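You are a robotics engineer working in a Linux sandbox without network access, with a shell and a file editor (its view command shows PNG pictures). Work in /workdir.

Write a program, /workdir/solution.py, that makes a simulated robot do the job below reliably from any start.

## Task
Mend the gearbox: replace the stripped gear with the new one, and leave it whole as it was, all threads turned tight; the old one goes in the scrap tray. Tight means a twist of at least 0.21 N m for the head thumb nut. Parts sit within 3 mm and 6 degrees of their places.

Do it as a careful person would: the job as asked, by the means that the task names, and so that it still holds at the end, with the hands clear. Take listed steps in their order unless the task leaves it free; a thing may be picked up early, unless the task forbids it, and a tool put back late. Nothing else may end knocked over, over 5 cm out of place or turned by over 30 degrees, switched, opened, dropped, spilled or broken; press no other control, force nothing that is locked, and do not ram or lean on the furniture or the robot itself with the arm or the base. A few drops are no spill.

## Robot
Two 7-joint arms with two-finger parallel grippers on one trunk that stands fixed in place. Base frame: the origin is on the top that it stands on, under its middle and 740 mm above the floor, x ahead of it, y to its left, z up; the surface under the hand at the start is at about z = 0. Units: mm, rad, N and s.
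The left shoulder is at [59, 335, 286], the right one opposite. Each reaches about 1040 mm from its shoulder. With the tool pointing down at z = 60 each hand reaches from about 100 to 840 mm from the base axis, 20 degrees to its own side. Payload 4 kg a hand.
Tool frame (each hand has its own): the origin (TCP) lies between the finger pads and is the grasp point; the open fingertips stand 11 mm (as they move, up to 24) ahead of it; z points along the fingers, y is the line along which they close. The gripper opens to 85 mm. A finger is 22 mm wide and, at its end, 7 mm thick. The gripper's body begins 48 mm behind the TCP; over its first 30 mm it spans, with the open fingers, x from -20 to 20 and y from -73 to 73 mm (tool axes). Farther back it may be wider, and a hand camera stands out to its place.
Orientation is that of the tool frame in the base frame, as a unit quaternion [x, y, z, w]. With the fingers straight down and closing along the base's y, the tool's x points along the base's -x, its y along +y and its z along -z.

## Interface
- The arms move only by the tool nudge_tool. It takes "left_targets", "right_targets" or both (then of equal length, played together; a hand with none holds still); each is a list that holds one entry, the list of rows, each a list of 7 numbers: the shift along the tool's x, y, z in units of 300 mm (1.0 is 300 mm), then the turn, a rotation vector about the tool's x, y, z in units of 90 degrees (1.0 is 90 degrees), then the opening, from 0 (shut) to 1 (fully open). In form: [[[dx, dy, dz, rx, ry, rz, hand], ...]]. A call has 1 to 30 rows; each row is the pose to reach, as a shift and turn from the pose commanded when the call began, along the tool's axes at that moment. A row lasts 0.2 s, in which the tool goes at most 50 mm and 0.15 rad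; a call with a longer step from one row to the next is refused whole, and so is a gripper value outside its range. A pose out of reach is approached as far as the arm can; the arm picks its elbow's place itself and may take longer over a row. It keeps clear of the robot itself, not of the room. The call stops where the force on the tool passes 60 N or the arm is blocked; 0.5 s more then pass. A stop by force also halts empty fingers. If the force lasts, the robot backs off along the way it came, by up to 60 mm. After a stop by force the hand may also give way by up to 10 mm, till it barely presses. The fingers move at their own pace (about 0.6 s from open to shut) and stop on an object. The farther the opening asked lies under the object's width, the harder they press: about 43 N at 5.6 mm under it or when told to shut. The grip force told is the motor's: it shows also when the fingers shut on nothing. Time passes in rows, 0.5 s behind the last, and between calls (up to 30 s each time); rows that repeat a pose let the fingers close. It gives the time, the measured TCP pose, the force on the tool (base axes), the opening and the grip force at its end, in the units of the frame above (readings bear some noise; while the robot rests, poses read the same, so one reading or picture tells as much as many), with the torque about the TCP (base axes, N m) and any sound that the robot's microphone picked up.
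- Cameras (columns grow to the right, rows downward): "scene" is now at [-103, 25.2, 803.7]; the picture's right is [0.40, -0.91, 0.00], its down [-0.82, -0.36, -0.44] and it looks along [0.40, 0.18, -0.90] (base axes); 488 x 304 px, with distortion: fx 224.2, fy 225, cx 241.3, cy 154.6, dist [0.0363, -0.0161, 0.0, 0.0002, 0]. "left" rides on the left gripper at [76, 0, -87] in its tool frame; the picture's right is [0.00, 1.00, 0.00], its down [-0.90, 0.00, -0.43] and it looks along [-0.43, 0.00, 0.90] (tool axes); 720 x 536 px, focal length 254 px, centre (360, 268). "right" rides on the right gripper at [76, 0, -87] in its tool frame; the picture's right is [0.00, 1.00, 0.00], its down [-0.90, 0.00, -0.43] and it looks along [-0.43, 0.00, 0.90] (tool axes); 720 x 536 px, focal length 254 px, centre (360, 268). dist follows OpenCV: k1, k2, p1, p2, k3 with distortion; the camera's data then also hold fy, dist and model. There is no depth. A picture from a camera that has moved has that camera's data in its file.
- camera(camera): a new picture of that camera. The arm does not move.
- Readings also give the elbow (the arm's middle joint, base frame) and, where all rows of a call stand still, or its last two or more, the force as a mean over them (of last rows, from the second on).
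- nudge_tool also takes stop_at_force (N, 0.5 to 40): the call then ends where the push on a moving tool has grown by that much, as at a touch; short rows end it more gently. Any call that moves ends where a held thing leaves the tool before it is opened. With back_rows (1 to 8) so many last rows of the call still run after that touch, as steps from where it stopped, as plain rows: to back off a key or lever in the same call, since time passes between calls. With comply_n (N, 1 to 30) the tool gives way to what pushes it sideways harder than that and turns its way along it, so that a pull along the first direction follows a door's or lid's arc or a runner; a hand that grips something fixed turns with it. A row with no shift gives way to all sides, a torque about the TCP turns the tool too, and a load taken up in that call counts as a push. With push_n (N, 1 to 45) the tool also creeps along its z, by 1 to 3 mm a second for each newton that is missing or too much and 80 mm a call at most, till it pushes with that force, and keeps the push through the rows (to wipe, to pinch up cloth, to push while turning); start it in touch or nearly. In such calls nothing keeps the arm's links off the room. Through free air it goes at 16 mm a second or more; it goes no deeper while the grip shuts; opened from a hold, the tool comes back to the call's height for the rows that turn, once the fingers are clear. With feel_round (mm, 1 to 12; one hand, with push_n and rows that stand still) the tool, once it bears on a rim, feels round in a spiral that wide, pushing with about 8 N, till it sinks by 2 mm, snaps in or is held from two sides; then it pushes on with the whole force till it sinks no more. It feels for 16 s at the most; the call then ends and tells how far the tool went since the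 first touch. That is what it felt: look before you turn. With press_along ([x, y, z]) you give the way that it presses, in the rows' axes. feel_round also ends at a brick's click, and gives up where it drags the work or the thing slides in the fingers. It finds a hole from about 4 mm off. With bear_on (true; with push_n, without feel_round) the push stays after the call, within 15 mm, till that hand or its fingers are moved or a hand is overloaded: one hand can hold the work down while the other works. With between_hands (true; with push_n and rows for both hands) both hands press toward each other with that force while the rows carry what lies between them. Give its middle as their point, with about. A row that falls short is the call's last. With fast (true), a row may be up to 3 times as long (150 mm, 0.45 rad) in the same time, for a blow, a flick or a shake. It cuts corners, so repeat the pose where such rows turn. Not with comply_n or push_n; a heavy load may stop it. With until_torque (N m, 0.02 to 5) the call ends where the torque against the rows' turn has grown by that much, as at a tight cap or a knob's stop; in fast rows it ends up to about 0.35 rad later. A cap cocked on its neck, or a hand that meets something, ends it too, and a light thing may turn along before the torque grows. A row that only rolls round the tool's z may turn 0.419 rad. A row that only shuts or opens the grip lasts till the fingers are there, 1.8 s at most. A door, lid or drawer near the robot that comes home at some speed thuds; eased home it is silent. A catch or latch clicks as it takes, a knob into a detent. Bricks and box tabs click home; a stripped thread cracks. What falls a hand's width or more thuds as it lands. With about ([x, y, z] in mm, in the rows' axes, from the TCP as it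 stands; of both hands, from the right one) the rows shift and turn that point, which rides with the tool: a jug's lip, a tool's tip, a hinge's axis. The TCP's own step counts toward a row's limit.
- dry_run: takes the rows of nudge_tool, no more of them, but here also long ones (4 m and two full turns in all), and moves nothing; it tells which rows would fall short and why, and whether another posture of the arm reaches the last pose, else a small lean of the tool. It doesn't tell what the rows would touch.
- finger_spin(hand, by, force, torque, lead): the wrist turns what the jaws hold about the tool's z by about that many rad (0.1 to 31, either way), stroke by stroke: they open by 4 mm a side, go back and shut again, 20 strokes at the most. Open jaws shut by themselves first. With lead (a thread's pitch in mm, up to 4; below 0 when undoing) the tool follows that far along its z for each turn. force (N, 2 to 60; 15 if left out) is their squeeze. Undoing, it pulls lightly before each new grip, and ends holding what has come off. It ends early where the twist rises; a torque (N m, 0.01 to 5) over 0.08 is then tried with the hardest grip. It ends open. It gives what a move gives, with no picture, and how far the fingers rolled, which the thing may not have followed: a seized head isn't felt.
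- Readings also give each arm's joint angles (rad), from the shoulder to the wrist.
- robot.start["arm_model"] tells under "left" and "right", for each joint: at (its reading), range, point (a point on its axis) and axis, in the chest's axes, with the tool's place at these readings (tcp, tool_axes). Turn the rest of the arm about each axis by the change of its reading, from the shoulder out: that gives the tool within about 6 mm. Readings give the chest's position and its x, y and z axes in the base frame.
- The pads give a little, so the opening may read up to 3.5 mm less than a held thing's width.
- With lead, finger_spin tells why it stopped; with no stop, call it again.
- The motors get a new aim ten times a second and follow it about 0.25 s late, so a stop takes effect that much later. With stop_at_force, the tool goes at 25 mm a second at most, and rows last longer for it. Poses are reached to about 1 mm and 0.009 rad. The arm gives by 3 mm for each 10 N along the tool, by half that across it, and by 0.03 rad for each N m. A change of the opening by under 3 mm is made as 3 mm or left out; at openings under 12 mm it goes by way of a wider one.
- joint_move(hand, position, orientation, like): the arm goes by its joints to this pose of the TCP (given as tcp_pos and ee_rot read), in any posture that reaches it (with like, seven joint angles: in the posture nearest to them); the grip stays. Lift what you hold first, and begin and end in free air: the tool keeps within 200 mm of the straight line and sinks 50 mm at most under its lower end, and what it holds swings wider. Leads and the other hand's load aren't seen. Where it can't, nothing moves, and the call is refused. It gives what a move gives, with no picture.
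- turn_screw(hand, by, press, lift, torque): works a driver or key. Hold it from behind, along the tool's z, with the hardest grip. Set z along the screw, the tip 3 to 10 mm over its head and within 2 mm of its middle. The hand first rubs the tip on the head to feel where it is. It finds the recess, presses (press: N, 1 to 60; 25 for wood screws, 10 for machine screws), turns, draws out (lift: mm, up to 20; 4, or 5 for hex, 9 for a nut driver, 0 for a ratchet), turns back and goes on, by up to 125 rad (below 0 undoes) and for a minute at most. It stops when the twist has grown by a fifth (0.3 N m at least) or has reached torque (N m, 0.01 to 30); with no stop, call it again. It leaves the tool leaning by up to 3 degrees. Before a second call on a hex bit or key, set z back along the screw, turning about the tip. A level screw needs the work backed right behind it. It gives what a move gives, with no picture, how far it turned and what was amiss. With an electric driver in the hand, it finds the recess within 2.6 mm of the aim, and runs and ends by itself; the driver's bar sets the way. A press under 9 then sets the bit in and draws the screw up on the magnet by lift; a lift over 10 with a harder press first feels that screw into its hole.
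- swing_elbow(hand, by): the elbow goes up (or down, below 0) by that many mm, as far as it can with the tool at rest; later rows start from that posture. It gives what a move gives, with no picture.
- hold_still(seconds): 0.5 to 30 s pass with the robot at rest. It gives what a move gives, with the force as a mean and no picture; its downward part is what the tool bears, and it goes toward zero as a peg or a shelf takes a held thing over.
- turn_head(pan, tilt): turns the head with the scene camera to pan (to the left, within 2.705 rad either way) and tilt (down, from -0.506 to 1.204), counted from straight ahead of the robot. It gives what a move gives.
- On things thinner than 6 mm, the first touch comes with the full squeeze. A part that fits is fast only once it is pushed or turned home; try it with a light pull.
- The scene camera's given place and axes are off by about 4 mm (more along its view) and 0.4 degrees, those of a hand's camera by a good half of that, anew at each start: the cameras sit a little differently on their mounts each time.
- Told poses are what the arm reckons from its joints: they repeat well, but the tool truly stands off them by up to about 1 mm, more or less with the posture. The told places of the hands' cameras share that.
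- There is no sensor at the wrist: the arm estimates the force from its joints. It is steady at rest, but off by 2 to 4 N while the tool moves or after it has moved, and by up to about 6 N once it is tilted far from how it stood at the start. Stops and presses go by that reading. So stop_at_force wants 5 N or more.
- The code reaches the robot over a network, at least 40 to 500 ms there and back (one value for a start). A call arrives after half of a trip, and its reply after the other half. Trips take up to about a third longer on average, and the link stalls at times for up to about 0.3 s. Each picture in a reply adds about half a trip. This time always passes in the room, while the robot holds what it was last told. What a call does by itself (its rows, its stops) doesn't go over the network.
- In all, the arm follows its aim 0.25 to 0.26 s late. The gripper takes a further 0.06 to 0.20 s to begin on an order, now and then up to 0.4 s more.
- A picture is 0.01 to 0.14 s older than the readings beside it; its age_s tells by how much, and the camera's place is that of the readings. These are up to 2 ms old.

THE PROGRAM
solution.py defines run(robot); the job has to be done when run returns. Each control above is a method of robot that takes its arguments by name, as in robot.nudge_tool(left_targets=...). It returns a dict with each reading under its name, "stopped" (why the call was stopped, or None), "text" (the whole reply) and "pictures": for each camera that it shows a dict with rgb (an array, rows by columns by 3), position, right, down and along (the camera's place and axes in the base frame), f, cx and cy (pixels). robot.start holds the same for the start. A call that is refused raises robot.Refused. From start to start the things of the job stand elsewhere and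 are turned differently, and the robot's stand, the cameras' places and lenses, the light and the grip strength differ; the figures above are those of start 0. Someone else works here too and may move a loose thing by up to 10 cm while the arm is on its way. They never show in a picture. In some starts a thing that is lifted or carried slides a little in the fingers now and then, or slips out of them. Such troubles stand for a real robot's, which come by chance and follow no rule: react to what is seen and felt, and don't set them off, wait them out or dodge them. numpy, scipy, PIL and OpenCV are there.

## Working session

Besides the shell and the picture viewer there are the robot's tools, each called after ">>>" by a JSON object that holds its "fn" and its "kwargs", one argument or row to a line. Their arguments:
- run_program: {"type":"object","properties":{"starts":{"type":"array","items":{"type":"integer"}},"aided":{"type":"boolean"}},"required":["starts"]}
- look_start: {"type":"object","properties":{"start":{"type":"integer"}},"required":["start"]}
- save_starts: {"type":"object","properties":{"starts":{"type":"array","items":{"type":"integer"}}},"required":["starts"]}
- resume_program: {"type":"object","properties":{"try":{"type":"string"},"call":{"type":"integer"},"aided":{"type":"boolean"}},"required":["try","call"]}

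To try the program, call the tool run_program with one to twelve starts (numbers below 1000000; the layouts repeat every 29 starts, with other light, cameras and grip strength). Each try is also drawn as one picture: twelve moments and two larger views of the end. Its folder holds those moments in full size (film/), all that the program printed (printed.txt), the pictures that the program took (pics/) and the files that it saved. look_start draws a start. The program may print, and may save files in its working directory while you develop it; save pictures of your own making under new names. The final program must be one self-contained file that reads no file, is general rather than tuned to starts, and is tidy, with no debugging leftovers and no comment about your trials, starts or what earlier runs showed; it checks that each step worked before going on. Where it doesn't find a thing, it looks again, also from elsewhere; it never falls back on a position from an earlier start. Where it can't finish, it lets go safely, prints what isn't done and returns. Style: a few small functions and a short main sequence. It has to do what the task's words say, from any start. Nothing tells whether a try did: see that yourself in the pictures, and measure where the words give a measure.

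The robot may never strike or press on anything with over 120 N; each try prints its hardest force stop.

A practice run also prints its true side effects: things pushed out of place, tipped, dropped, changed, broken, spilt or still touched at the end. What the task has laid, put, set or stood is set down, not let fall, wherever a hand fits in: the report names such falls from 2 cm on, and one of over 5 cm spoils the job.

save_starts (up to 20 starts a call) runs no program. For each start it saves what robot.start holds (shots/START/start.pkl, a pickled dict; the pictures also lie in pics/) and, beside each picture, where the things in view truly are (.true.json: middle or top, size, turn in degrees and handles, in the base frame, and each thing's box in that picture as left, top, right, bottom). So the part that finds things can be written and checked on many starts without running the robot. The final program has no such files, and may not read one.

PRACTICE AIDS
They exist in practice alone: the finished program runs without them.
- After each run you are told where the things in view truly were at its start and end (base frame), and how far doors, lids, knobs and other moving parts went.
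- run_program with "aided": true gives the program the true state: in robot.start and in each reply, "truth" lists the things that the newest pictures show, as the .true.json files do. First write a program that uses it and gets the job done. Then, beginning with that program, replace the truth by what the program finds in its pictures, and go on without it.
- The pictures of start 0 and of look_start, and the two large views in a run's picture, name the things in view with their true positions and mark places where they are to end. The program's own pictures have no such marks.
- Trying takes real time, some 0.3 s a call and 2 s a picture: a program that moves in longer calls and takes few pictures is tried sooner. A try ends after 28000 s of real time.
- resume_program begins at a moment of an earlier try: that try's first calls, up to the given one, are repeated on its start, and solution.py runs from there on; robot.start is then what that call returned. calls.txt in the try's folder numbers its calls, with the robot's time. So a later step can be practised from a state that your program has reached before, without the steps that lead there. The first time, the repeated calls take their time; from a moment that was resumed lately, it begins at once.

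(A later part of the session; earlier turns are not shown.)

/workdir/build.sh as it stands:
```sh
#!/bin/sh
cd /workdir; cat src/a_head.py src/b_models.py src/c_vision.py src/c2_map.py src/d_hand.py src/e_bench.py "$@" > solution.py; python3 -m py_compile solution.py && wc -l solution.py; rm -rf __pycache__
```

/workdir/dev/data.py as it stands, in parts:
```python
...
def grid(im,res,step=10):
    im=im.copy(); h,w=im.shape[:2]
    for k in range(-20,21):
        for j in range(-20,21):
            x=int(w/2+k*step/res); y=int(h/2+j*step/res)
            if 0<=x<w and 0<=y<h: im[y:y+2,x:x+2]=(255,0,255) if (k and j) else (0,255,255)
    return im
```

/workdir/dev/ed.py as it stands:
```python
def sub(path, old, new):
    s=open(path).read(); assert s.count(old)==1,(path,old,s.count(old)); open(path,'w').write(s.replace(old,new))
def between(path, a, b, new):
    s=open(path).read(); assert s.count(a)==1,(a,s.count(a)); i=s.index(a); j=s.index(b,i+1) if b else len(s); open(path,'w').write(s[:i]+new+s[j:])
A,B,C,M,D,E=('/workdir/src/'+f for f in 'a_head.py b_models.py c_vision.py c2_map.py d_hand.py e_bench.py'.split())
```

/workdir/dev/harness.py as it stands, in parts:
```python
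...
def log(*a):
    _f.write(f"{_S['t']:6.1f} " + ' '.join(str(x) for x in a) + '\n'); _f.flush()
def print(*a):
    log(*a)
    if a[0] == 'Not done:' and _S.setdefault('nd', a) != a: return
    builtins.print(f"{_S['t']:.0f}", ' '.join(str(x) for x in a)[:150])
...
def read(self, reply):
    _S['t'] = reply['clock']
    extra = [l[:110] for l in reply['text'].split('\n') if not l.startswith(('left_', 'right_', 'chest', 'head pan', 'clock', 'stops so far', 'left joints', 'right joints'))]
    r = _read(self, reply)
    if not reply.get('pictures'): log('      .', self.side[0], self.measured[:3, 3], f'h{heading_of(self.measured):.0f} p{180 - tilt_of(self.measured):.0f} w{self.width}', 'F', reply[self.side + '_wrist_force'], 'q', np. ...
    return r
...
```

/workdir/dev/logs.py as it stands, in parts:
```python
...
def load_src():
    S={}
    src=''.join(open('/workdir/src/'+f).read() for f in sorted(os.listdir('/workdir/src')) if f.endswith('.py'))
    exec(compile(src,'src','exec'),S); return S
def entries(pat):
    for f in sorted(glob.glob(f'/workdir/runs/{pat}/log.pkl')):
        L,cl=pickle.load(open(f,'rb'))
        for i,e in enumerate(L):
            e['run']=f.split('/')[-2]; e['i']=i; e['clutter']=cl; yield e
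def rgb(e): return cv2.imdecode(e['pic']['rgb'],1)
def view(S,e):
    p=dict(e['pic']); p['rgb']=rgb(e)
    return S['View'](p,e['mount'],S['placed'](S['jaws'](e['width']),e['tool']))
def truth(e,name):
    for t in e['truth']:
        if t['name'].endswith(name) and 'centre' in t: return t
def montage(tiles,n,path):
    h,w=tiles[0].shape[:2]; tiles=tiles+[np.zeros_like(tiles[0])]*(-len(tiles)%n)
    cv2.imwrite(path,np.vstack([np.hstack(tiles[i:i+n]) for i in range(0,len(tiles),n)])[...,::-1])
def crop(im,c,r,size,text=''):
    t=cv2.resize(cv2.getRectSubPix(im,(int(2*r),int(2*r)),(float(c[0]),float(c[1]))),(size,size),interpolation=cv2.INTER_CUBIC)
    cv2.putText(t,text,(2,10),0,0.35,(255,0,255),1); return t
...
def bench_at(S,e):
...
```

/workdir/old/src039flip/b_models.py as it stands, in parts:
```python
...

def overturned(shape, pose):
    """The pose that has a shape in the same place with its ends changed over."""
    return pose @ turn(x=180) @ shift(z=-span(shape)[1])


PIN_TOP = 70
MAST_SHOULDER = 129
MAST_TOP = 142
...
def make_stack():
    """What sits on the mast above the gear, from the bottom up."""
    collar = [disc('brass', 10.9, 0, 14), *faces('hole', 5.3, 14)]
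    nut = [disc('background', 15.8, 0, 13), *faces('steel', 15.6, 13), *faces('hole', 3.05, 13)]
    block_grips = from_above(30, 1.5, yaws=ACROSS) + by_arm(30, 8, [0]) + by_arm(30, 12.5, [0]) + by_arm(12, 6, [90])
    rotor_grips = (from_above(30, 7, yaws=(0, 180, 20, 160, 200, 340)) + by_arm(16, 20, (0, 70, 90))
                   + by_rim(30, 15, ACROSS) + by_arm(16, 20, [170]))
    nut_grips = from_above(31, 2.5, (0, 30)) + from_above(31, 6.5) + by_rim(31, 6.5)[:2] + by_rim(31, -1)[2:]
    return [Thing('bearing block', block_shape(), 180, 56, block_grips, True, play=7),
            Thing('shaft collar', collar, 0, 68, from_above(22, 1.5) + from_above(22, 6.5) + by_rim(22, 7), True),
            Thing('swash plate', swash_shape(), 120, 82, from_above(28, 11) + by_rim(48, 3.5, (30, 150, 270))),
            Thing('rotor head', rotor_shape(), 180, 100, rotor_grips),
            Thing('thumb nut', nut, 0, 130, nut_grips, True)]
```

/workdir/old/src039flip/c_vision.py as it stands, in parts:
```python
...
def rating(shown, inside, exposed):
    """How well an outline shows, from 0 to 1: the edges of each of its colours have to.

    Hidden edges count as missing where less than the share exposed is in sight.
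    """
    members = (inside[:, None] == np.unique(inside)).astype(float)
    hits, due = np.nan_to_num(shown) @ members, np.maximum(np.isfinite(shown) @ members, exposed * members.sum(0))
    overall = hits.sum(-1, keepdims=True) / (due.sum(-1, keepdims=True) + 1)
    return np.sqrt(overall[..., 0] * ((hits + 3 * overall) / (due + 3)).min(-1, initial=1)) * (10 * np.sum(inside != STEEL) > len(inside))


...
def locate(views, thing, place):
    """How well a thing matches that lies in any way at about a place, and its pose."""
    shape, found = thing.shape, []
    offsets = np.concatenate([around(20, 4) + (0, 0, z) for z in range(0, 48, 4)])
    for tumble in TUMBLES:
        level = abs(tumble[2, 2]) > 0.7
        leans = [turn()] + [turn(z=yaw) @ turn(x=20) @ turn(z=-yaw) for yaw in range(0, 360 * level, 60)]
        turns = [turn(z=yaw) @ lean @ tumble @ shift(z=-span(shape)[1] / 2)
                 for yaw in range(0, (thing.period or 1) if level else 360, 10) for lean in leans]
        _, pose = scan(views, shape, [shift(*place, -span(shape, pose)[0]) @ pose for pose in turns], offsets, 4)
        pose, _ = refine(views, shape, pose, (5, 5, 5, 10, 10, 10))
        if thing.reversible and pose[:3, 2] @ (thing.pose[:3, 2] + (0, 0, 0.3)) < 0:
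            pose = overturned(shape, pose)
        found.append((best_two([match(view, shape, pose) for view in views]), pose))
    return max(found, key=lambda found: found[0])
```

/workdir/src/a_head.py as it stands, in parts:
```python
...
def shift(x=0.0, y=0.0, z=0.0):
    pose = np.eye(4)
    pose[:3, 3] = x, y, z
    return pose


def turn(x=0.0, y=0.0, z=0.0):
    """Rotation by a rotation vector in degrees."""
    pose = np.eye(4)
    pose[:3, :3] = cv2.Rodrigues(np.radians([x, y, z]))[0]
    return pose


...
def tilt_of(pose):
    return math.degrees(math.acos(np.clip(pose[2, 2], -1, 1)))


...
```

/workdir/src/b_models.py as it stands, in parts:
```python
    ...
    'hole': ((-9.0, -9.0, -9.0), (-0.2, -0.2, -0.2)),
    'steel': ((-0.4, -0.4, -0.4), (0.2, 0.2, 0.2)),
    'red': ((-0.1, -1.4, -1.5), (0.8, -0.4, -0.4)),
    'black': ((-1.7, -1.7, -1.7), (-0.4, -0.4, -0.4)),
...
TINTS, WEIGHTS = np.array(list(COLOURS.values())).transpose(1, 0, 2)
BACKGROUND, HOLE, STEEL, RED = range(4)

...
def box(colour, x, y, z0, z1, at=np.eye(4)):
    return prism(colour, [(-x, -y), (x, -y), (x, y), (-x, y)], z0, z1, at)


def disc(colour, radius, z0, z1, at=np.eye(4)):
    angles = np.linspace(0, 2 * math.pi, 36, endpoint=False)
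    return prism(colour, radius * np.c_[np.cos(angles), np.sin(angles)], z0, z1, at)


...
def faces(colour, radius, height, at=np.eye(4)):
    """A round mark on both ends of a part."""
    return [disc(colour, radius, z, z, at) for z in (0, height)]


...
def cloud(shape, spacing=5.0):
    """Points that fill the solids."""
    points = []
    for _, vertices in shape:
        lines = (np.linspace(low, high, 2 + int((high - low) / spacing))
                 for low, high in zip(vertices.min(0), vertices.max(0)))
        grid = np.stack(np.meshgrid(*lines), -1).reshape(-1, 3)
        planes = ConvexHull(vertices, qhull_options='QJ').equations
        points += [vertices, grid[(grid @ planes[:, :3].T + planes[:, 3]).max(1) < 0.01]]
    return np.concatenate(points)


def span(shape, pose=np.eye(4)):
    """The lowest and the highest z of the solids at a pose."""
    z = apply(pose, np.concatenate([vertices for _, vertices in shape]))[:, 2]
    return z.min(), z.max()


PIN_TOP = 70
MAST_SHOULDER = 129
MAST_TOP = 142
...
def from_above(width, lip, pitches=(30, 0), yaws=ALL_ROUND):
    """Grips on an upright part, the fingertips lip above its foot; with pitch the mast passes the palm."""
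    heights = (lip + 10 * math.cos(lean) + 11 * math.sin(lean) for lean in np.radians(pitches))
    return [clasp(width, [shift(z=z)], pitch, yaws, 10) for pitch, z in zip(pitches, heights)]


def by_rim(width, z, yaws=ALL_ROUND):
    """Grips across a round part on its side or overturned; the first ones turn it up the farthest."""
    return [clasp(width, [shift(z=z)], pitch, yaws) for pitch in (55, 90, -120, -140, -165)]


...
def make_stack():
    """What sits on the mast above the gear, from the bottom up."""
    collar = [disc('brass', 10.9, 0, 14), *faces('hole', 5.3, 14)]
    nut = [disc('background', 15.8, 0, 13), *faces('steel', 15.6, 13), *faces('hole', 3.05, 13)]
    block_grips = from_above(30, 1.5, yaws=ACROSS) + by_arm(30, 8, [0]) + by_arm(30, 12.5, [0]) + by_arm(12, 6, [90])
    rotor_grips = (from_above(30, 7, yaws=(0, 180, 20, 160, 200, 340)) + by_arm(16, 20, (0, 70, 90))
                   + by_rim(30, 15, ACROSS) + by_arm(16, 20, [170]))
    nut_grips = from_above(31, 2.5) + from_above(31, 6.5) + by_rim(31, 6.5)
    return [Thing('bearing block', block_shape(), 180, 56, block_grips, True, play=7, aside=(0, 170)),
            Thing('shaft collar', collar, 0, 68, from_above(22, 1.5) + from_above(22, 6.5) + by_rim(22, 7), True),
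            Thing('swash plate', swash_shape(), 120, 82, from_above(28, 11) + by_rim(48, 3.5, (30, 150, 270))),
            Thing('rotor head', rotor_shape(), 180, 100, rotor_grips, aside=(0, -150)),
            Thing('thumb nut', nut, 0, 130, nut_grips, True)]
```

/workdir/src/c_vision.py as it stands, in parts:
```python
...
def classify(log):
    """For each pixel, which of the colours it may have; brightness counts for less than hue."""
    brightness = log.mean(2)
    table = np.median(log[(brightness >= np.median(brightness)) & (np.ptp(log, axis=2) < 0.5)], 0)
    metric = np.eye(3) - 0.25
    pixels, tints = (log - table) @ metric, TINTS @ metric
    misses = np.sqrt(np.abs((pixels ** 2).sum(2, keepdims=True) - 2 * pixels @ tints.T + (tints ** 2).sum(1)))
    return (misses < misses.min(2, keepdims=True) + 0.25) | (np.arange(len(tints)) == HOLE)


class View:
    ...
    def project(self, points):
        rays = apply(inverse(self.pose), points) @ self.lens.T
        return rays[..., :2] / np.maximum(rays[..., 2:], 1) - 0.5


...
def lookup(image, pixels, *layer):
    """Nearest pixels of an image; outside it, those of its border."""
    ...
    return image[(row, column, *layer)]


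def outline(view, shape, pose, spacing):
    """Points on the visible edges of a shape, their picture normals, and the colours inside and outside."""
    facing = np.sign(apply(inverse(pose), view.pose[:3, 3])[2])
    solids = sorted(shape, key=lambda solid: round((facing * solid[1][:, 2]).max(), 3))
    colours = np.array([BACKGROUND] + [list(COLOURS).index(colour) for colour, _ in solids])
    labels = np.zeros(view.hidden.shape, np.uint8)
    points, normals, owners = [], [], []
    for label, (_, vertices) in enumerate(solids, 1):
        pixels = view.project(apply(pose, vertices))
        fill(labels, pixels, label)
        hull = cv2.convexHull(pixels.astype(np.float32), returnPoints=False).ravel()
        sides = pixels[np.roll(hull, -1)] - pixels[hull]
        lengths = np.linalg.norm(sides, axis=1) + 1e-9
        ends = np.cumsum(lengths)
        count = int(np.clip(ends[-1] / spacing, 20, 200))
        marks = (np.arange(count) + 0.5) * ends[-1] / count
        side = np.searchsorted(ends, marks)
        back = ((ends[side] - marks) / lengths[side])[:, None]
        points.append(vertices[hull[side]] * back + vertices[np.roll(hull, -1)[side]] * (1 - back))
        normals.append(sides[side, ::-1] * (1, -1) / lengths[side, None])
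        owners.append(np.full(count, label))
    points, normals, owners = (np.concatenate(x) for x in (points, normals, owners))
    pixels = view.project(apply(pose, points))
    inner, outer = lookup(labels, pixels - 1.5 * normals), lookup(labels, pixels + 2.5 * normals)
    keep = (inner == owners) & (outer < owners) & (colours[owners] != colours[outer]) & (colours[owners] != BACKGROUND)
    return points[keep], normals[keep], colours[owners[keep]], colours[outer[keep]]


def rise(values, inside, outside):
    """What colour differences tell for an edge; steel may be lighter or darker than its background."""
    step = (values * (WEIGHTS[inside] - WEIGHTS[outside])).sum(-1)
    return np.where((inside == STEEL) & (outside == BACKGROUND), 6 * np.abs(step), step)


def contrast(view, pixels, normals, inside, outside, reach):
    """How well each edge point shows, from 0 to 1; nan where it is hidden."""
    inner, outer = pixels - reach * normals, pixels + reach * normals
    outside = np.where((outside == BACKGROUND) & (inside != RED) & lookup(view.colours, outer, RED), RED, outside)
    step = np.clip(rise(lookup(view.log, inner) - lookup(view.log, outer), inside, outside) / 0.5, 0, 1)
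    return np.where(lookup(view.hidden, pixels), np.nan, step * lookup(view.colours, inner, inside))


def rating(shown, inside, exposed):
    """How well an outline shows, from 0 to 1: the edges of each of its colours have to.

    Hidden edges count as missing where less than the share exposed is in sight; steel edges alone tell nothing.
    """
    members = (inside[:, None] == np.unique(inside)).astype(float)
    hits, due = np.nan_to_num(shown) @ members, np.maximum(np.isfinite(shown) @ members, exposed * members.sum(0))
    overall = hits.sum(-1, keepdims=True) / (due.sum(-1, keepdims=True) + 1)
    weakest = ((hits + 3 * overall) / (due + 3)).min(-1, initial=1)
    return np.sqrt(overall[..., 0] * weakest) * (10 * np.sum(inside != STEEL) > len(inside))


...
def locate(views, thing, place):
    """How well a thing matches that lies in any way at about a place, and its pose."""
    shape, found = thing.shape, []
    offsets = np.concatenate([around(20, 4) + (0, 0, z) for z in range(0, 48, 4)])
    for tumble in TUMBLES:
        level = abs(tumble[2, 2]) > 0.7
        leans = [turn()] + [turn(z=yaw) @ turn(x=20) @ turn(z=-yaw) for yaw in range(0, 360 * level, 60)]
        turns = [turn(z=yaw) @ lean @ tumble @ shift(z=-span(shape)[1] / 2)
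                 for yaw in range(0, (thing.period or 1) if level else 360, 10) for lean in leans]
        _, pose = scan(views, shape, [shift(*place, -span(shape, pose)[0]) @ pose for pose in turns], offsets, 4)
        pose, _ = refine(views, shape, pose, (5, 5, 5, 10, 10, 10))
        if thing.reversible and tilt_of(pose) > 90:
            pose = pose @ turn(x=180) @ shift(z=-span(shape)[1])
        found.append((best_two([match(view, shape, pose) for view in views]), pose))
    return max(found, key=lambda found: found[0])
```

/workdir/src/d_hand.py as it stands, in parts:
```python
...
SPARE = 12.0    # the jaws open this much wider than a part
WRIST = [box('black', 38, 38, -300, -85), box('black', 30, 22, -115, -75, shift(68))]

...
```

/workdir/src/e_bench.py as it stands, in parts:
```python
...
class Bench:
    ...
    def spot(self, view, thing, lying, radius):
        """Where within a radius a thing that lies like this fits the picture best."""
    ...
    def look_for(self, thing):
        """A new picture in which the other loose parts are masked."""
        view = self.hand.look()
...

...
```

```bash
cd /workdir; cp -r src old/src042; cat > /tmp/e.py <<'EOF'
exec(open('/workdir/dev/ed.py').read())
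# wider wrist, hollow clouds
sub(D,"WRIST = [box('black', 38, 38, -300, -85), box('black', 30, 22, -115, -75, shift(68))]",
      "WRIST = [disc('black', 62, -300, -120), disc('black', 45, -120, -85), box('black', 30, 22, -115, -75, shift(68))]")
sub(B,'"""Points that fill the solids."""','"""Points that cover the solids\' surfaces."""')
sub(B,'''        points += [vertices, grid[(grid @ planes[:, :3].T + planes[:, 3]).max(1) < 0.01]]
''','''        depth = -(grid @ planes[:, :3].T + planes[:, 3]).max(1)
        points += [vertices, grid[(depth > -0.01) & (depth < spacing)]]
''')
# nut model and flip
sub(B,"nut = [disc('background', 15.8, 0, 13), *faces('steel', 15.6, 13), *faces('hole', 3.05, 13)]","nut = [disc('steel', 16, 0, 13), *faces('hole', 3.1, 13)]")
sub(B,"from_above(31, 6.5) + by_rim(31, 6.5)","from_above(31, 6.5) + by_rim(31, 6.5)[:2] + by_rim(31, -1)[2:]")
sub(B,'''PIN_TOP = 70
''','''def overturned(shape, pose):
    """The pose that has a shape in the same place with its ends changed over."""
    return pose @ turn(x=180) @ shift(z=-span(shape)[1])


PIN_TOP = 70
''')
sub(C,'''    table = np.median(log[(brightness >= np.median(brightness)) & (np.ptp(log, axis=2) < 0.5)], 0)
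''','''    table = np.median(log[(brightness >= np.median(brightness)) & (np.ptp(log, axis=2) < 0.5)], 0)
''')
sub(C,'''    return (misses < misses.min(2, keepdims=True) + 0.25) | (np.arange(len(tints)) == HOLE)
''','''    colours = misses < misses.min(2, keepdims=True) + 0.25
    colours[..., HOLE], colours[..., BACKGROUND] = True, brightness > table.mean() - 0.3
    return colours
''')
sub(C,'''    """For each pixel, which of the colours it may have; brightness counts for less than hue."""''','''    """For each pixel, which of the colours it may have; brightness counts for less than hue."""''')
sub(C,'''    """How well each edge point shows, from 0 to 1; nan where it is hidden."""''','''    """How well each edge point shows, from 0 to 1, nan where it is hidden; bare steel tells only on the pale table."""''')
sub(C,'''    return np.where(lookup(view.hidden, pixels), np.nan,''','''    if 10 * np.sum(inside != STEEL) <= len(inside):
        step *= lookup(view.colours, outer, BACKGROUND)
    return np.where(lookup(view.hidden, pixels), np.nan,''')
sub(C," is in sight; steel edges alone tell nothing."," is in sight.")
sub(C," * (10 * np.sum(inside != STEEL) > len(inside))","")
sub(C," & (colours[owners] != BACKGROUND)","")
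sub(C,'''        if thing.reversible and tilt_of(pose) > 90:
            pose = pose @ turn(x=180) @ shift(z=-span(shape)[1])
''','''        if thing.reversible and pose[:3, 2] @ (thing.pose[:3, 2] + (0, 0, 0.3)) < 0:
            pose = overturned(shape, pose)
''')
EOF
python3 /tmp/e.py; ./build.sh; cat > dev/nutvis.py <<'EOF'
import sys; sys.path.insert(0,'/workdir/dev')
from logs import *
S=load_src(); shift,turn,disc,faces=S['shift'],S['turn'],S['disc'],S['faces']
E=[e for e in entries('04[12]*') if truth(e,'thumb nut') and e['by'].endswith(('see','slide_on'))]
def kind(e):
    t=truth(e,'thumb nut'); p=e['state']['thumb nut'][0]
    if np.hypot(*(e['tool'][:2,3]-t['centre'][:2]))>25 or t['tilt']>5 or e['tool'][2,3]-t['centre'][2]>90: return None
    return ('held' if e['held']=='thumb nut' else 'table' if t['centre'][2]<10 else 'mast' if not e['held'] else None, round((180-S['tilt_of'](e['tool']))/30)*30)
G={}
for e in E:
    k=kind(e)
    if k and k[0]: G.setdefault(k,[]).append(e)
for r in (15.7,16.0):
    nut=[disc('steel',r,0,13),*faces('hole',3.1,13)]
    for k,es in sorted(G.items()):
        out=[]
        for e in es:
            t=truth(e,'thumb nut'); p0=shift(*t['centre'])@shift(z=-6.5) if k[0]!='table' else shift(*t['centre'][:2])
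            s,p=S['track'](view(S,e),nut,p0,0,lift={'held':1,'mast':4,'table':0}[k[0]],exposed={'held':.3,'mast':.4,'table':.6}[k[0]])
            out.append([*((p@shift(z=6.5))[:3,3]-t['centre']),s])
        print(r,k,len(es),np.mean(out,0).round(2),np.std(out,0).round(2),'min',np.min(out,0)[3].round(2))
EOF
python3 dev/nutvis.py; python3 - <<'EOF'
import sys; sys.path.insert(0,'/workdir/dev')
from logs import *
import collections
c=collections.Counter()
for e in entries('0[234]*'):
    t=truth(e,'thumb nut')
    if t and 60<t['tilt']<120 and not e['held']: c[e['run'],tuple(t['centre']),t['yaw']]+=1
print(c)
EOF
```

```text
1172 solution.py
15.7 ('held', 0) 9 [-0.13 -1.02  0.68  0.98] [0.19 0.51 0.48 0.01] min 0.96
15.7 ('held', 30) 8 [ 0.18 -0.53  1.77  0.94] [0.55 0.77 0.72 0.02] min 0.92
15.7 ('mast', 0) 23 [ 0.1  -0.67  0.88  0.94] [0.38 0.58 0.9  0.06] min 0.71
15.7 ('mast', 30) 8 [ 0.17 -0.61  4.09  0.97] [0.5  0.55 0.96 0.01] min 0.94
15.7 ('table', 0) 14 [-0.04 -0.29 -0.5   0.84] [0.65 0.55 0.   0.08] min 0.69
15.7 ('table', 30) 8 [-0.16 -0.1  -0.5   0.9 ] [0.68 0.58 0.   0.05] min 0.77
16.0 ('held', 0) 9 [-0.13 -0.07 -0.61  0.98] [0.18 0.54 0.52 0.01] min 0.96
16.0 ('held', 30) 8 [ 0.21 -0.33  0.15  0.94] [0.54 0.76 0.72 0.02] min 0.91
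16.0 ('mast', 0) 23 [ 0.11  0.53 -1.04  0.94] [0.38 0.57 0.87 0.06] min 0.71
16.0 ('mast', 30) 8 [ 0.17 -0.34  1.43  0.97] [0.49 0.54 0.93 0.01] min 0.94
16.0 ('table', 0) 14 [-0.06 -0.38 -0.5   0.86] [0.72 0.51 0.   0.07] min 0.72
16.0 ('table', 30) 8 [-0.07 -0.11 -0.5   0.9 ] [0.69 0.66 0.   0.05] min 0.78
Counter({('027_start83', (209.0, -127.0, 23.0), 57.0): 155, ('039_start86', (187.0, 34.0, 15.0), 0.0): 47, ('026_start81', (279.0, -319.0, 15.0), 111.0): 45, ('027_start89', (382.0, -289.0, 15.0), 14.0): 35, ('038_start86', (169.0, -26.0, 15.0), 176.0): 27, ('026_start80', (167.0, -23.0, 15.0), -44.0): 14})
```

```bash
cd /workdir; cat > /tmp/e.py <<'EOF'
exec(open('/workdir/dev/ed.py').read())
between(E,"        bases = [disc('steel', 64","        known = [",'''        feet = [(0, 0), *(self.robot.start['arm_model'][side]['point'][0][:2] for side in ('left', 'right'))]
        bases = [disc('steel', 64, 0, 60, shift(*foot)) for foot in feet]
''')
EOF
python3 /tmp/e.py; ./build.sh; cat > dev/edge4.py <<'EOF'
import sys; sys.path.insert(0,'/workdir/dev')
from logs import *
from multiprocessing import Pool
S=load_src(); shift,turn=S['shift'],S['turn']
TR={'039_start86':(187,34),'026_start81':(279,-319),'027_start89':(382,-289),'038_start86':(169,-26),'026_start80':(167,-23)}
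def work(run):
    out=[]; seen=set(); on=False
    for e in entries(run):
        t=truth(e,'thumb nut')
        if t: on=60<t['tilt']<120 and t['centre'][2]<17 and np.allclose(t['centre'][:2],TR[run],atol=2)
        key=tuple((e['tool'][:3,3]/20).round())+(round(S['yaw_of'](e['tool'])/20),)
        if not on or not e['by'].endswith('search') or key in seen or e['held']: continue
        seen.add(key)
        b,T=bench_at(S,e); nut=T['thumb nut']; nut.lost=True; b.clutter=np.maximum(b.clutter,S['relief']([S['disc']('steel',64,0,60)]))
        v=b.look_for(nut); here=shift(*nut.pose[:2,3])
        F=[b.spot(v,nut,here@way,200 if e['tool'][2,3]<300 else 500) for way in S['TUMBLES']]
        mid=lambda p:(p@shift(z=6.5))[:2,3]
        out.append(f"{run} #{e['i']} {'in view' if t else 'unseen '} "+' '.join(f"{s:.2f}@{'HIT' if np.hypot(*(mid(p)-TR[run]))<15 else mid(p).round().astype(int)}" for s,p in F))
        if len(out)>=8: break
    return out
with Pool(2) as P:
    for o in P.map(work,list(TR),1): print('\n'.join(o))
EOF
time OMP_NUM_THREADS=1 python3 dev/edge4.py
```

```text
1172 solution.py
039_start86 #8 in view 0.59@[262 -13] 0.49@HIT 0.60@[261 -14]
039_start86 #12 in view 0.19@[ 353 -145] 0.47@[ 381 -142] 0.56@[ 361 -155]
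039_start86 #16 in view 0.56@[360 -25] 0.76@HIT 0.29@[ 300 -143]
039_start86 #21 in view 0.54@[288 -60] 0.52@HIT 0.54@[288 -60]
039_start86 #25 in view 0.40@[281 -48] 0.83@HIT 0.43@[281 -47]
039_start86 #29 in view 0.69@[ 579 -270] 0.39@[ 368 -145] 0.60@[ 591 -267]
039_start86 #33 in view 0.63@[ 280 -126] 0.45@[364 -19] 0.72@[355 -84]
039_start86 #37 in view 0.67@[358 -96] 0.22@[268 -30] 0.39@[356 -99]

027_start89 #8 in view 0.46@HIT 0.80@HIT 0.42@HIT
027_start89 #12 in view 0.26@HIT 0.83@HIT 0.26@HIT
027_start89 #16 in view 0.95@HIT 0.94@HIT 0.95@HIT
027_start89 #20 in view 0.78@HIT 0.78@HIT 0.77@HIT
027_start89 #24 in view 0.57@[ 370 -149] 0.60@[ 373 -137] 0.59@[ 363 -154]
027_start89 #29 in view 0.52@[ 361 -154] 0.48@[ 380 -146] 0.30@[ 349 -145]
027_start89 #33 in view 0.31@HIT 0.68@HIT 0.65@HIT
027_start89 #38 in view 0.63@HIT 0.65@[ 366 -166] 0.62@HIT
038_start86 #39 in view 0.58@[ 293 -131] 0.73@HIT 0.61@[ 293 -131]
038_start86 #43 in view 0.58@[293 -26] 0.75@HIT 0.58@[293 -26]
038_start86 #46 in view 0.99@[293 161] 0.46@[377 -56] 0.99@[293 161]
038_start86 #51 in view 0.99@[296 163] 0.30@[475  66] 0.99@[296 163]

real	0m31.733s
user	0m46.339s
sys	0m2.171s
```

```bash
cd /workdir; cat > dev/edge5.py <<'EOF'
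import sys; sys.path.insert(0,'/workdir/dev')
from logs import *
from multiprocessing import Pool
S=load_src(); shift,turn=S['shift'],S['turn']
def work(f):
    run=f.split('/')[-2]; G={}; out=[]; last=None
    for e in entries(run):
        last=truth(e,'thumb nut') or last; e['last']=last
        if 'study' in e and e['study'][1]=='thumb nut': G.setdefault(e['study'][0],[]).append(e)
    done=[]
    for n,es in G.items():
        place=np.array(es[0]['study'][2]); t=es[-1]['last']
        if len(es)<2 or any(np.hypot(*(place-q))<12 for q in done): continue
        done.append(place); V=[]
        for e in es:
            b,T=bench_at(S,e); nut=T['thumb nut']; V.append(b.look_for(nut))
        s,p=S['locate'](V,nut,place); mid=(p@shift(z=6.5))[:3,3]; d=np.linalg.norm(mid-t['centre'])
        out.append(f"{'TRUE ' if d<5 else 'NEAR ' if np.hypot(*(place-t['centre'][:2]))<25 else 'false'} {s:.2f} {run} #{n} {(mid-b.gearbox.pose[:3,3]).round().astype(int)} t{S['tilt_of'](p):.0f} | true t{t['tilt']} z{t['centre'][2]:.0f} d{d:.1f} {[round(S['match'](v,nut.shape,p),2) for v in V]}")
        if len(out)>=7: break
    return out
F=sorted(f for p in ('02[5-9]*','03*','04*') for f in glob.glob(f'/workdir/runs/{p}/log.pkl'))
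with Pool(2) as P: print('\n'.join(sorted(sum(P.map(work,F,1),[]))))
EOF
time OMP_NUM_THREADS=1 python3 dev/edge5.py
```

```text
NEAR  0.51 039_start86 #17 [-128  117   16] t19 | true t90 z15 d7.1 [0.19, 0.41, 0.6]
TRUE  0.58 026_start80 #10 [-95 119  11] t15 | true t90 z15 d4.7 [0.64, 0.51, 0.39, 0.35]
TRUE  0.60 026_start81 #9 [  17 -179   12] t46 | true t90 z15 d4.7 [0.23, 0.54, 0.61, 0.59]
TRUE  0.61 027_start89 #9 [  67 -199   15] t89 | true t90 z15 d1.6 [0.5, 0.72, 0.37]
TRUE  0.74 027_start83 #19 [-56 -37  23] t90 | true t90 z23 d0.6 [0.95, 0.3, 0.53]
TRUE  0.85 026_start72 #10 [-96 163   8] t6 | true t180 z7 d1.3 [0.77, 0.87, 0.82, 0.62]
TRUE  0.85 027_start86 #9 [-100   -7   11] t7 | true t180 z7 d4.1 [0.8, 0.9, 0.69]
TRUE  0.85 027_start87 #14 [-57 -88  12] t23 | true t158 z12 d0.5 [0.85, 0.52, 0.84]
TRUE  0.87 026_start70 #10 [ 193 -325    9] t4 | true t180 z7 d2.7 [0.84, 0.89, 0.82]
TRUE  0.87 027_start85 #9 [-118 -103    8] t6 | true t0 z7 d2.0 [0.65, 0.88, 0.85]
TRUE  0.89 027_start82 #14 [-103 -146    7] t2 | true t0 z7 d1.7 [0.75, 0.9, 0.88]
TRUE  0.89 027_start88 #9 [  4 -99   9] t11 | true t0 z7 d2.5 [0.98, 0.09, 0.8]
TRUE  0.89 038_start86 #19 [-143   79    8] t175 | true t180 z7 d2.2 [0.83, 0.95, 0.82]
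TRUE  0.90 027_start89 #45 [ -89 -147    9] t6 | true t0 z7 d2.1 [0.95, 0.85, 0.68]
TRUE  0.90 038_start86 #9 [-131  117    8] t177 | true t180 z7 d1.7 [0.85, 0.96, 0.77]
TRUE  0.92 026_start75 #10 [-106  -23    7] t3 | true t180 z7 d0.9 [0.89, 0.9, 0.9, 0.94]
TRUE  0.94 026_start79 #9 [-139  -81    8] t2 | true t0 z7 d1.5 [0.91, 0.89, 0.89, 0.97]
TRUE  0.94 027_start82 #9 [  37 -105    8] t6 | true t0 z7 d1.4 [0.91, 0.93, 0.95]
TRUE  0.94 029_start60 #9 [-83  12   9] t5 | true t0 z7 d1.8 [0.83, 0.95, 0.93]
TRUE  0.94 037_start86 #13 [-110  -63    9] t3 | true t180 z7 d2.0 [0.81, 0.96, 0.92]
TRUE  0.94 037_start86 #24 [-84 -33  10] t8 | true t180 z7 d3.3 [0.9, 0.97, 0.9]
TRUE  0.94 041_start106 #51 [ 97 -49   8] t7 | true t180 z7 d1.9 [0.87, 0.92, 0.96]
TRUE  0.95 027_start87 #9 [-119   79   10] t15 | true t16 z11 d1.2 [0.92, 0.99, 0.86]
TRUE  0.95 038_start86 #4 [-129   47    9] t177 | true t180 z7 d2.3 [0.88, 0.96, 0.93]
TRUE  0.97 026_start74 #10 [  -8 -219    7] t4 | true t180 z7 d1.5 [0.94, 0.97, 0.96]
TRUE  0.97 026_start76 #10 [-135   59    7] t3 | true t0 z7 d0.7 [0.77, 0.98, 0.97, 0.84]
TRUE  0.98 026_start77 #10 [  44 -128    7] t6 | true t180 z7 d1.9 [0.91, 0.96, 0.87, 0.99]
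TRUE  0.99 026_start73 #9 [ -43 -171    8] t5 | true t0 z7 d1.7 [0.97, 0.98, 0.99]
false 0.19 039_start86 #30 [ 272 -181   64] t83 | true t90 z15 d504.6 [0.08, 0.29, 0.07]
false 0.24 027_start89 #17 [ 276 -174   56] t22 | true t90 z15 d215.3 [0.08, 0.38, 0.1]
false 0.42 027_start89 #13 [  87 -277   16] t97 | true t90 z15 d79.1 [0.29, 0.42, 0.41]
false 0.43 037_start86 #5 [170 -48  57] t34 | true t180 z136 d193.1 [0.35, 0.51, 0.02]
false 0.45 038_start86 #26 [-21 254  18] t178 | true t180 z7 d178.4 [0.43, 0.46, 0.35]
false 0.46 039_start86 #13 [-38  34  32] t5 | true t90 z15 d127.9 [0.46, 0.22, 0.46]
false 0.48 038_start86 #40 [-23 -33  13] t159 | true t90 z15 d156.5 [0.48, 0.48, 0.19]
false 0.52 027_start84 #15 [11 72 41] t20 | true t180 z7 d280.6 [0.44, 0.61, 0.07]
false 0.52 027_start84 #32 [-18 -48  26] t21 | true t180 z7 d210.7 [0.53, 0.52, 0.28]
false 0.53 039_start86 #9 [-10  33   6] t20 | true t90 z15 d149.2 [0.64, 0.05, 0.42]
false 0.55 039_start86 #26 [-57  57  16] t89 | true t90 z15 d97.5 [0.72, 0.23, 0.38]
false 0.56 027_start89 #21 [48 66  4] t7 | true t90 z15 d267.9 [0.57, 0.54, 0.51]
false 0.56 027_start89 #30 [50 -1 35] t91 | true t90 z15 d201.7 [0.53, 0.0, 0.6]
false 0.58 038_start86 #44 [-324   54   23] t34 | true t90 z15 d178.8 [0.64, 0.52]
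false 0.58 039_start86 #34 [-21 -56  23] t87 | true t90 z15 d209.7 [0.64, 0.53, 0.42]
false 0.62 027_start84 #36 [53 50 44] t86 | true t180 z7 d307.3 [0.05, 0.64, 0.59]
false 0.63 027_start84 #19 [ 26 -21  38] t41 | true t180 z7 d259.2 [0.47, 0.58, 0.69]
false 0.63 027_start84 #9 [ 60 -62  14] t88 | true t180 z7 d286.3 [0.44, 0.69, 0.56]
false 0.64 041_start106 #47 [ 60 -59  12] t89 | true t180 z7 d38.2 [0.11, 0.72, 0.56]
false 0.67 027_start83 #9 [ 59 -59  13] t91 | true t90 z23 d117.2 [0.09, 0.76, 0.57]
false 0.93 039_start86 #4 [-129   47    9] t176 | true t180 z157 d202.1 [0.91, 0.93, 0.93]
real	0m51.159s
user	1m34.820s
sys	0m2.823s
```

```bash
cd /workdir; cat > /tmp/t.py <<'EOF'
import sys; sys.path.insert(0,'/workdir/dev')
from logs import *
S=load_src(); shift,turn=S['shift'],S['turn']; tiles=[]
for run,n in (('039_start86',17),('026_start80',10),('026_start81',9),('027_start89',9)):
    es=[e for e in entries(run) if e.get('study',(0,))[0]==n][-3:]; t=next(truth(e,'thumb nut') for e in es if truth(e,'thumb nut'))
    V=[]
    for e in es: b,T=bench_at(S,e); nut=T['thumb nut']; V.append(b.look_for(nut))
    s,p=max(((np.mean([S['match'](v,nut.shape,p) for v in V]),p) for y in range(0,180,4) for p in [S['refine'](V,nut.shape,shift(*t['centre'])@turn(z=y)@turn(x=90)@shift(z=-6.5),(1,1,1,0,0,3))[0]]),key=lambda f:f[0])
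    for e,v in zip(es,V):
        pts,*edge=S['outline'](v,nut.shape,p,2.0); px=v.project(S['apply'](p,pts)); c=S['contrast'](v,px,*edge,2); m=px.mean(0); R=40
        im=crop(rgb(e),m,R,240,f"{run} {S['match'](v,nut.shape,p):.2f}"); im2=im.copy()
        for q,k in zip(px,c): cv2.circle(im2,tuple(np.round((q-m+R)*3-0.5).astype(int).tolist()),1,(0,0,255) if np.isnan(k) else (int(255*(1-k)),int(255*k),0),-1)
        tiles+=[im,im2]
montage(tiles,6,'/tmp/m.png')
EOF
python3 /tmp/t.py
```

```text
(no output)
```

View /tmp/m.png

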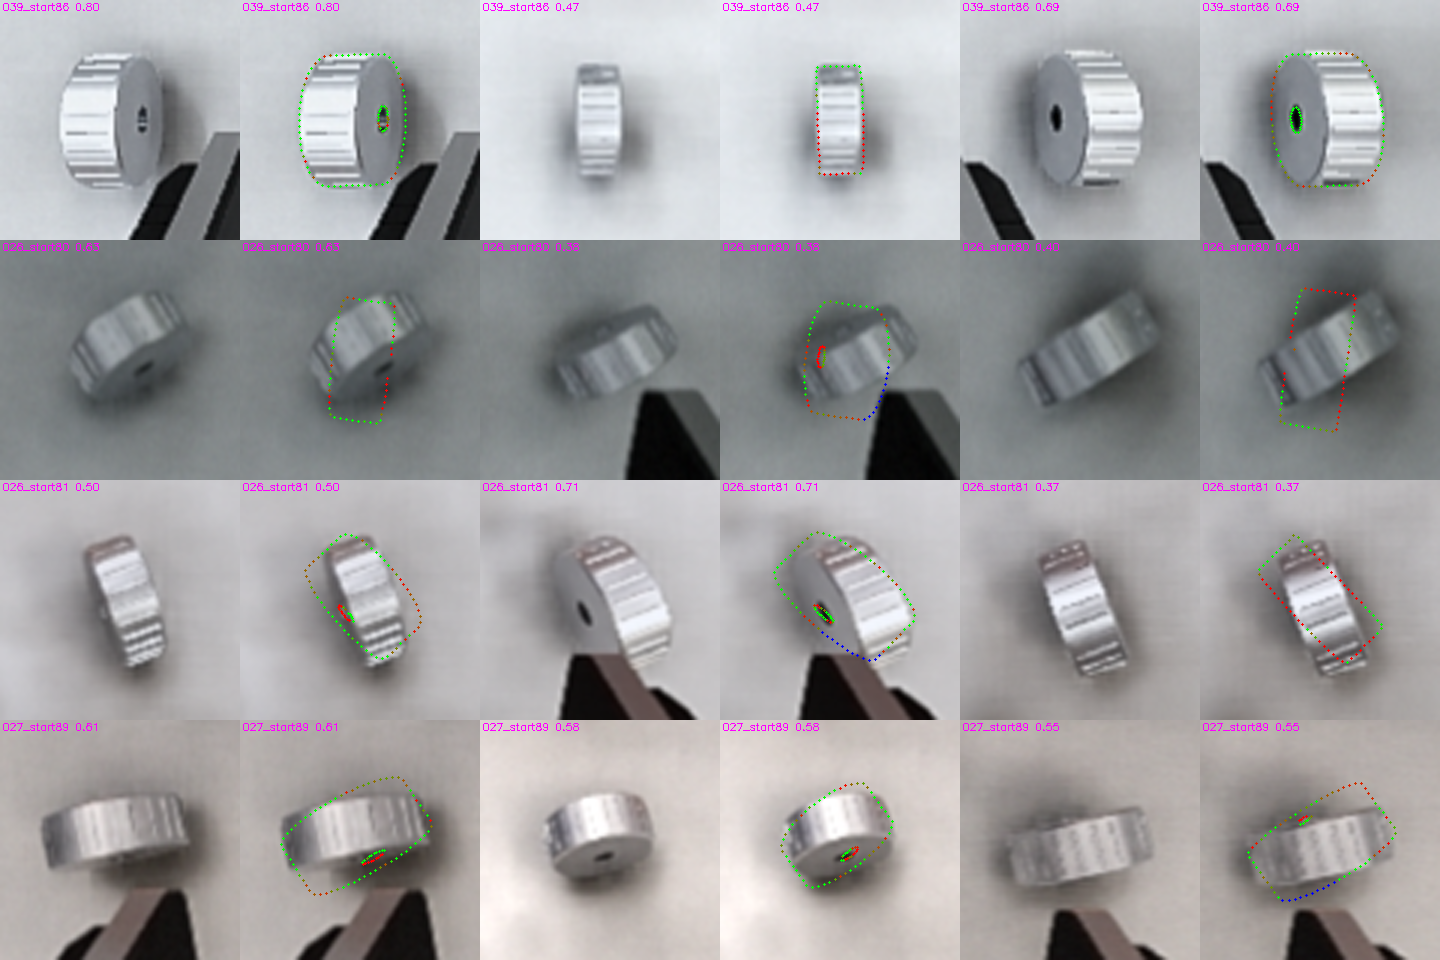

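```bash
cd /workdir; cat > /tmp/e.py <<'EOF'
exec(open('/workdir/dev/ed.py').read())
sub(B,"""    'steel': ((-0.4, -0.4, -0.4), (0.2, 0.2, 0.2)),
""","""    'steel': ((-0.4, -0.4, -0.4), (0.2, 0.2, 0.2)),
""")
sub(B,"""    'red': ((""","""    'knurl': ((-0.4, -0.4, -0.4), (0.4, 0.4, 0.4)),
    'red': ((""")
sub(B,"BACKGROUND, HOLE, STEEL, RED = range(4)","BACKGROUND, HOLE, STEEL, KNURL, RED = range(5)")
sub(B,"nut = [disc('steel', 16, 0, 13), *faces('hole', 3.1, 13)]","nut = [disc('knurl', 16, 0, 13), *faces('steel', 15.9, 13), *faces('hole', 3.1, 13)]")
sub(C,'''    colours = misses < misses.min(2, keepdims=True) + 0.25
    colours[..., HOLE], colours[..., BACKGROUND] = True, brightness > table.mean() - 0.3
    return colours
''','''    return (misses < misses.min(2, keepdims=True) + 0.25) | (np.arange(len(tints)) == HOLE)
''')
between(C,"def rise(","def rating(",'''def is_steel(colours):
    return (colours == STEEL) | (colours == KNURL)


def rise(values, inside, outside):
    """What colour differences tell for an edge; steel may be lighter or darker than its background."""
    step = (values * (WEIGHTS[inside] - WEIGHTS[outside])).sum(-1)
    return np.where(is_steel(inside) & (is_steel(outside) | (outside == BACKGROUND)), 1.2 * np.abs(values.sum(-1)), step)


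def contrast(view, pixels, normals, inside, outside, reach):
    """How well each edge point shows, from 0 to 1; nan where it is hidden."""
    inner, outer = pixels - reach * normals, pixels + reach * normals
    outside = np.where((outside == BACKGROUND) & (inside != RED) & lookup(view.colours, outer, RED), RED, outside)
    step = rise(lookup(view.log, inner) - lookup(view.log, outer), inside, outside)
    slope = rise(lookup(view.log, outer) - lookup(view.log, outer + FAR * reach * normals), inside, outside)
    step = np.clip((step - SL * slope * is_steel(inside) * (outside == BACKGROUND)) / 0.5, 0, 1)
    return np.where(lookup(view.hidden, pixels), np.nan, step * lookup(view.colours, inner, inside))


import os; FAR, SL = float(os.environ.get('FAR', 2)), float(os.environ.get('SL', 1))


''')
s=open('/workdir/dev/edge5.py').read()
s=s.replace("""with Pool(2) as P: print('\\n'.join(sorted(sum(P.map(work,F,1),[]))))""","""with Pool(2) as P: R=sorted(sum(P.map(work,F,1),[]))
print('\\n'.join(r for r in R if r[0]!='f' and 'true t90' in r))
print('flat',[r[6:10] for r in R if r[0]!='f' and 'true t90' not in r]); print('false',[r[6:10] for r in R if r[0]=='f']); print('\\n'.join([r for r in R if r[0]=='f'][-4:-1]))""")
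open('/workdir/dev/edge5.py','w').write(s)
s=open('/workdir/dev/nutvis.py').read()
s=s.replace("for r in (15.7,16.0):","for r in (0,):").replace("nut=[disc('steel',r,0,13),*faces('hole',3.1,13)]","nut=S['make_stack']()[-1].shape")
open('/workdir/dev/nutvis.py','w').write(s)
EOF
python3 /tmp/e.py; ./build.sh; export OMP_NUM_THREADS=1; for p in "2 0" "2 1" "1 2"; do set -- $p; echo FAR $1 SL $2; FAR=$1 SL=$2 python3 dev/edge5.py;  FAR=$1 SL=$2 python3 dev/nutvis.py; done
```

```text
1178 solution.py
FAR 2 SL 0
NEAR  0.70 026_start80 #10 [-100  122   16] t82 | true t90 z15 d5.9 [0.47, 0.31, 0.55, 0.84]
TRUE  0.75 027_start89 #9 [  66 -198   17] t87 | true t90 z15 d2.9 [0.64, 0.78, 0.71]
TRUE  0.81 026_start81 #9 [  14 -180   14] t89 | true t90 z15 d0.9 [0.43, 0.7, 0.76, 0.86]
TRUE  0.81 039_start86 #17 [-128  123   18] t89 | true t90 z15 d3.0 [0.74, 0.88, 0.71]
TRUE  0.91 027_start83 #19 [-57 -37  25] t94 | true t90 z23 d2.1 [0.88, 0.94, 0.63]
flat ['0.69', '0.81', '0.83', '0.85', '0.85', '0.87', '0.88', '0.90', '0.90', '0.91', '0.91', '0.92', '0.92', '0.92', '0.92', '0.92', '0.93', '0.94', '0.94', '0.95', '0.96', '0.97', '0.98']
false ['0.22', '0.29', '0.32', '0.38', '0.38', '0.41', '0.41', '0.43', '0.45', '0.50', '0.50', '0.50', '0.53', '0.61', '0.63', '0.65', '0.66', '0.69', '0.70', '0.71', '0.91']
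false 0.69 041_start106 #47 [ 33 -66  46] t84 | true t180 z7 d76.2 [0.75, 0.22, 0.64]
false 0.70 027_start89 #21 [59 65 15] t83 | true t90 z15 d265.3 [0.24, 0.66, 0.73]
false 0.71 039_start86 #26 [-57  47  13] t91 | true t90 z15 d104.7 [0.7, 0.18, 0.71]
0 ('held', 0) 9 [-0.14  0.15 -0.72  0.94] [0.18 0.49 0.53 0.02] min 0.92
0 ('held', 30) 8 [ 0.2  -0.4   0.71  0.94] [0.53 0.77 0.73 0.02] min 0.92
0 ('mast', 0) 23 [ 0.12  1.06 -1.53  0.93] [0.38 0.79 1.04 0.07] min 0.69
0 ('mast', 30) 8 [ 0.18 -0.44  2.34  0.97] [0.49 0.55 0.94 0.01] min 0.96
0 ('table', 0) 14 [-0.1  -0.31 -0.5   0.84] [0.67 0.55 0.   0.06] min 0.69
0 ('table', 30) 8 [-0.1 -0.1 -0.5  0.9] [0.68 0.63 0.   0.05] min 0.77
FAR 2 SL 1
TRUE  0.59 026_start80 #10 [-98 118  15] t87 | true t90 z15 d1.8 [0.4, 0.45, 0.39, 0.73]
TRUE  0.65 027_start89 #9 [  67 -199   16] t92 | true t90 z15 d1.8 [0.72, 0.56, 0.59]
TRUE  0.66 039_start86 #17 [-128  123   18] t90 | true t90 z15 d2.9 [0.59, 0.72, 0.5]
TRUE  0.70 026_start81 #9 [  14 -179   15] t89 | true t90 z15 d0.6 [0.36, 0.68, 0.54, 0.72]
TRUE  0.76 027_start83 #19 [-57 -36  25] t94 | true t90 z23 d2.2 [0.72, 0.8, 0.68]
flat ['0.34', '0.36', '0.45', '0.46', '0.46', '0.50', '0.54', '0.54', '0.56', '0.56', '0.57', '0.58', '0.59', '0.63', '0.65', '0.65', '0.65', '0.69', '0.70', '0.70', '0.75', '0.77', '0.82']
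false ['0.16', '0.22', '0.26', '0.29', '0.32', '0.35', '0.35', '0.38', '0.39', '0.42', '0.42', '0.44', '0.47', '0.50', '0.50', '0.53', '0.54', '0.56', '0.57', '0.57', '0.67']
false 0.56 039_start86 #4 [-128   46    9] t179 | true t180 z157 d202.0 [0.34, 0.7, 0.42]
false 0.57 027_start84 #32 [-18 -53  26] t98 | true t180 z7 d210.1 [0.78, 0.36, 0.2]
false 0.57 027_start84 #36 [61 59 17] t84 | true t180 z7 d316.7 [0.18, 0.53, 0.6]
0 ('held', 0) 9 [-0.14  0.12 -0.68  0.88] [0.18 0.51 0.52 0.04] min 0.81
0 ('held', 30) 8 [ 0.19 -0.4   0.7   0.84] [0.54 0.77 0.72 0.03] min 0.81
0 ('mast', 0) 23 [ 0.13  1.28 -1.78  0.71] [0.39 0.94 1.18 0.08] min 0.56
0 ('mast', 30) 8 [ 0.17 -0.43  2.31  0.92] [0.49 0.55 0.94 0.02] min 0.87
0 ('table', 0) 14 [-0.1  -0.22 -0.5   0.37] [0.65 0.63 0.   0.08] min 0.19
0 ('table', 30) 8 [-0.09 -0.15 -0.5   0.65] [0.68 0.64 0.   0.12] min 0.41
FAR 1 SL 2
TRUE  0.60 026_start81 #9 [  14 -179   15] t88 | true t90 z15 d0.5 [0.4, 0.53, 0.54, 0.67]
TRUE  0.61 026_start80 #10 [-98 118  16] t88 | true t90 z15 d2.1 [0.41, 0.46, 0.41, 0.75]
TRUE  0.64 027_start89 #9 [  67 -198   16] t87 | true t90 z15 d2.5 [0.42, 0.64, 0.65]
TRUE  0.67 027_start83 #19 [-57 -36  24] t94 | true t90 z23 d1.9 [0.74, 0.6, 0.58]
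TRUE  0.70 039_start86 #17 [-128  123   18] t90 | true t90 z15 d3.1 [0.61, 0.79, 0.5]
flat ['0.33', '0.41', '0.47', '0.48', '0.48', '0.50', '0.52', '0.52', '0.54', '0.56', '0.57', '0.59', '0.61', '0.62', '0.62', '0.66', '0.67', '0.67', '0.69', '0.69', '0.79', '0.79', '0.83']
false ['0.17', '0.22', '0.26', '0.30', '0.30', '0.33', '0.37', '0.38', '0.39', '0.41', '0.42', '0.42', '0.43', '0.47', '0.47', '0.51', '0.53', '0.59', '0.59', '0.64', '0.64']
false 0.59 027_start84 #32 [-18 -53  25] t98 | true t180 z7 d210.1 [0.81, 0.38, 0.19]
false 0.59 039_start86 #4 [-128   46    9] t179 | true t180 z157 d202.0 [0.37, 0.77, 0.4]
false 0.64 027_start89 #21 [59 57 14] t82 | true t90 z15 d257.6 [0.13, 0.56, 0.72]
0 ('held', 0) 9 [-0.15  0.15 -0.72  0.84] [0.17 0.52 0.53 0.04] min 0.75
0 ('held', 30) 8 [ 0.22 -0.4   0.8   0.82] [0.54 0.76 0.68 0.03] min 0.78
0 ('mast', 0) 23 [ 0.14  1.28 -1.78  0.66] [0.39 0.96 1.19 0.1 ] min 0.5
0 ('mast', 30) 8 [ 0.17 -0.44  2.31  0.91] [0.49 0.55 0.94 0.03] min 0.87
0 ('table', 0) 14 [-0.09 -0.22 -0.5   0.37] [0.65 0.6  0.   0.08] min 0.22
0 ('table', 30) 8 [-0.09 -0.14 -0.5   0.68] [0.69 0.64 0.   0.11] min 0.46
```

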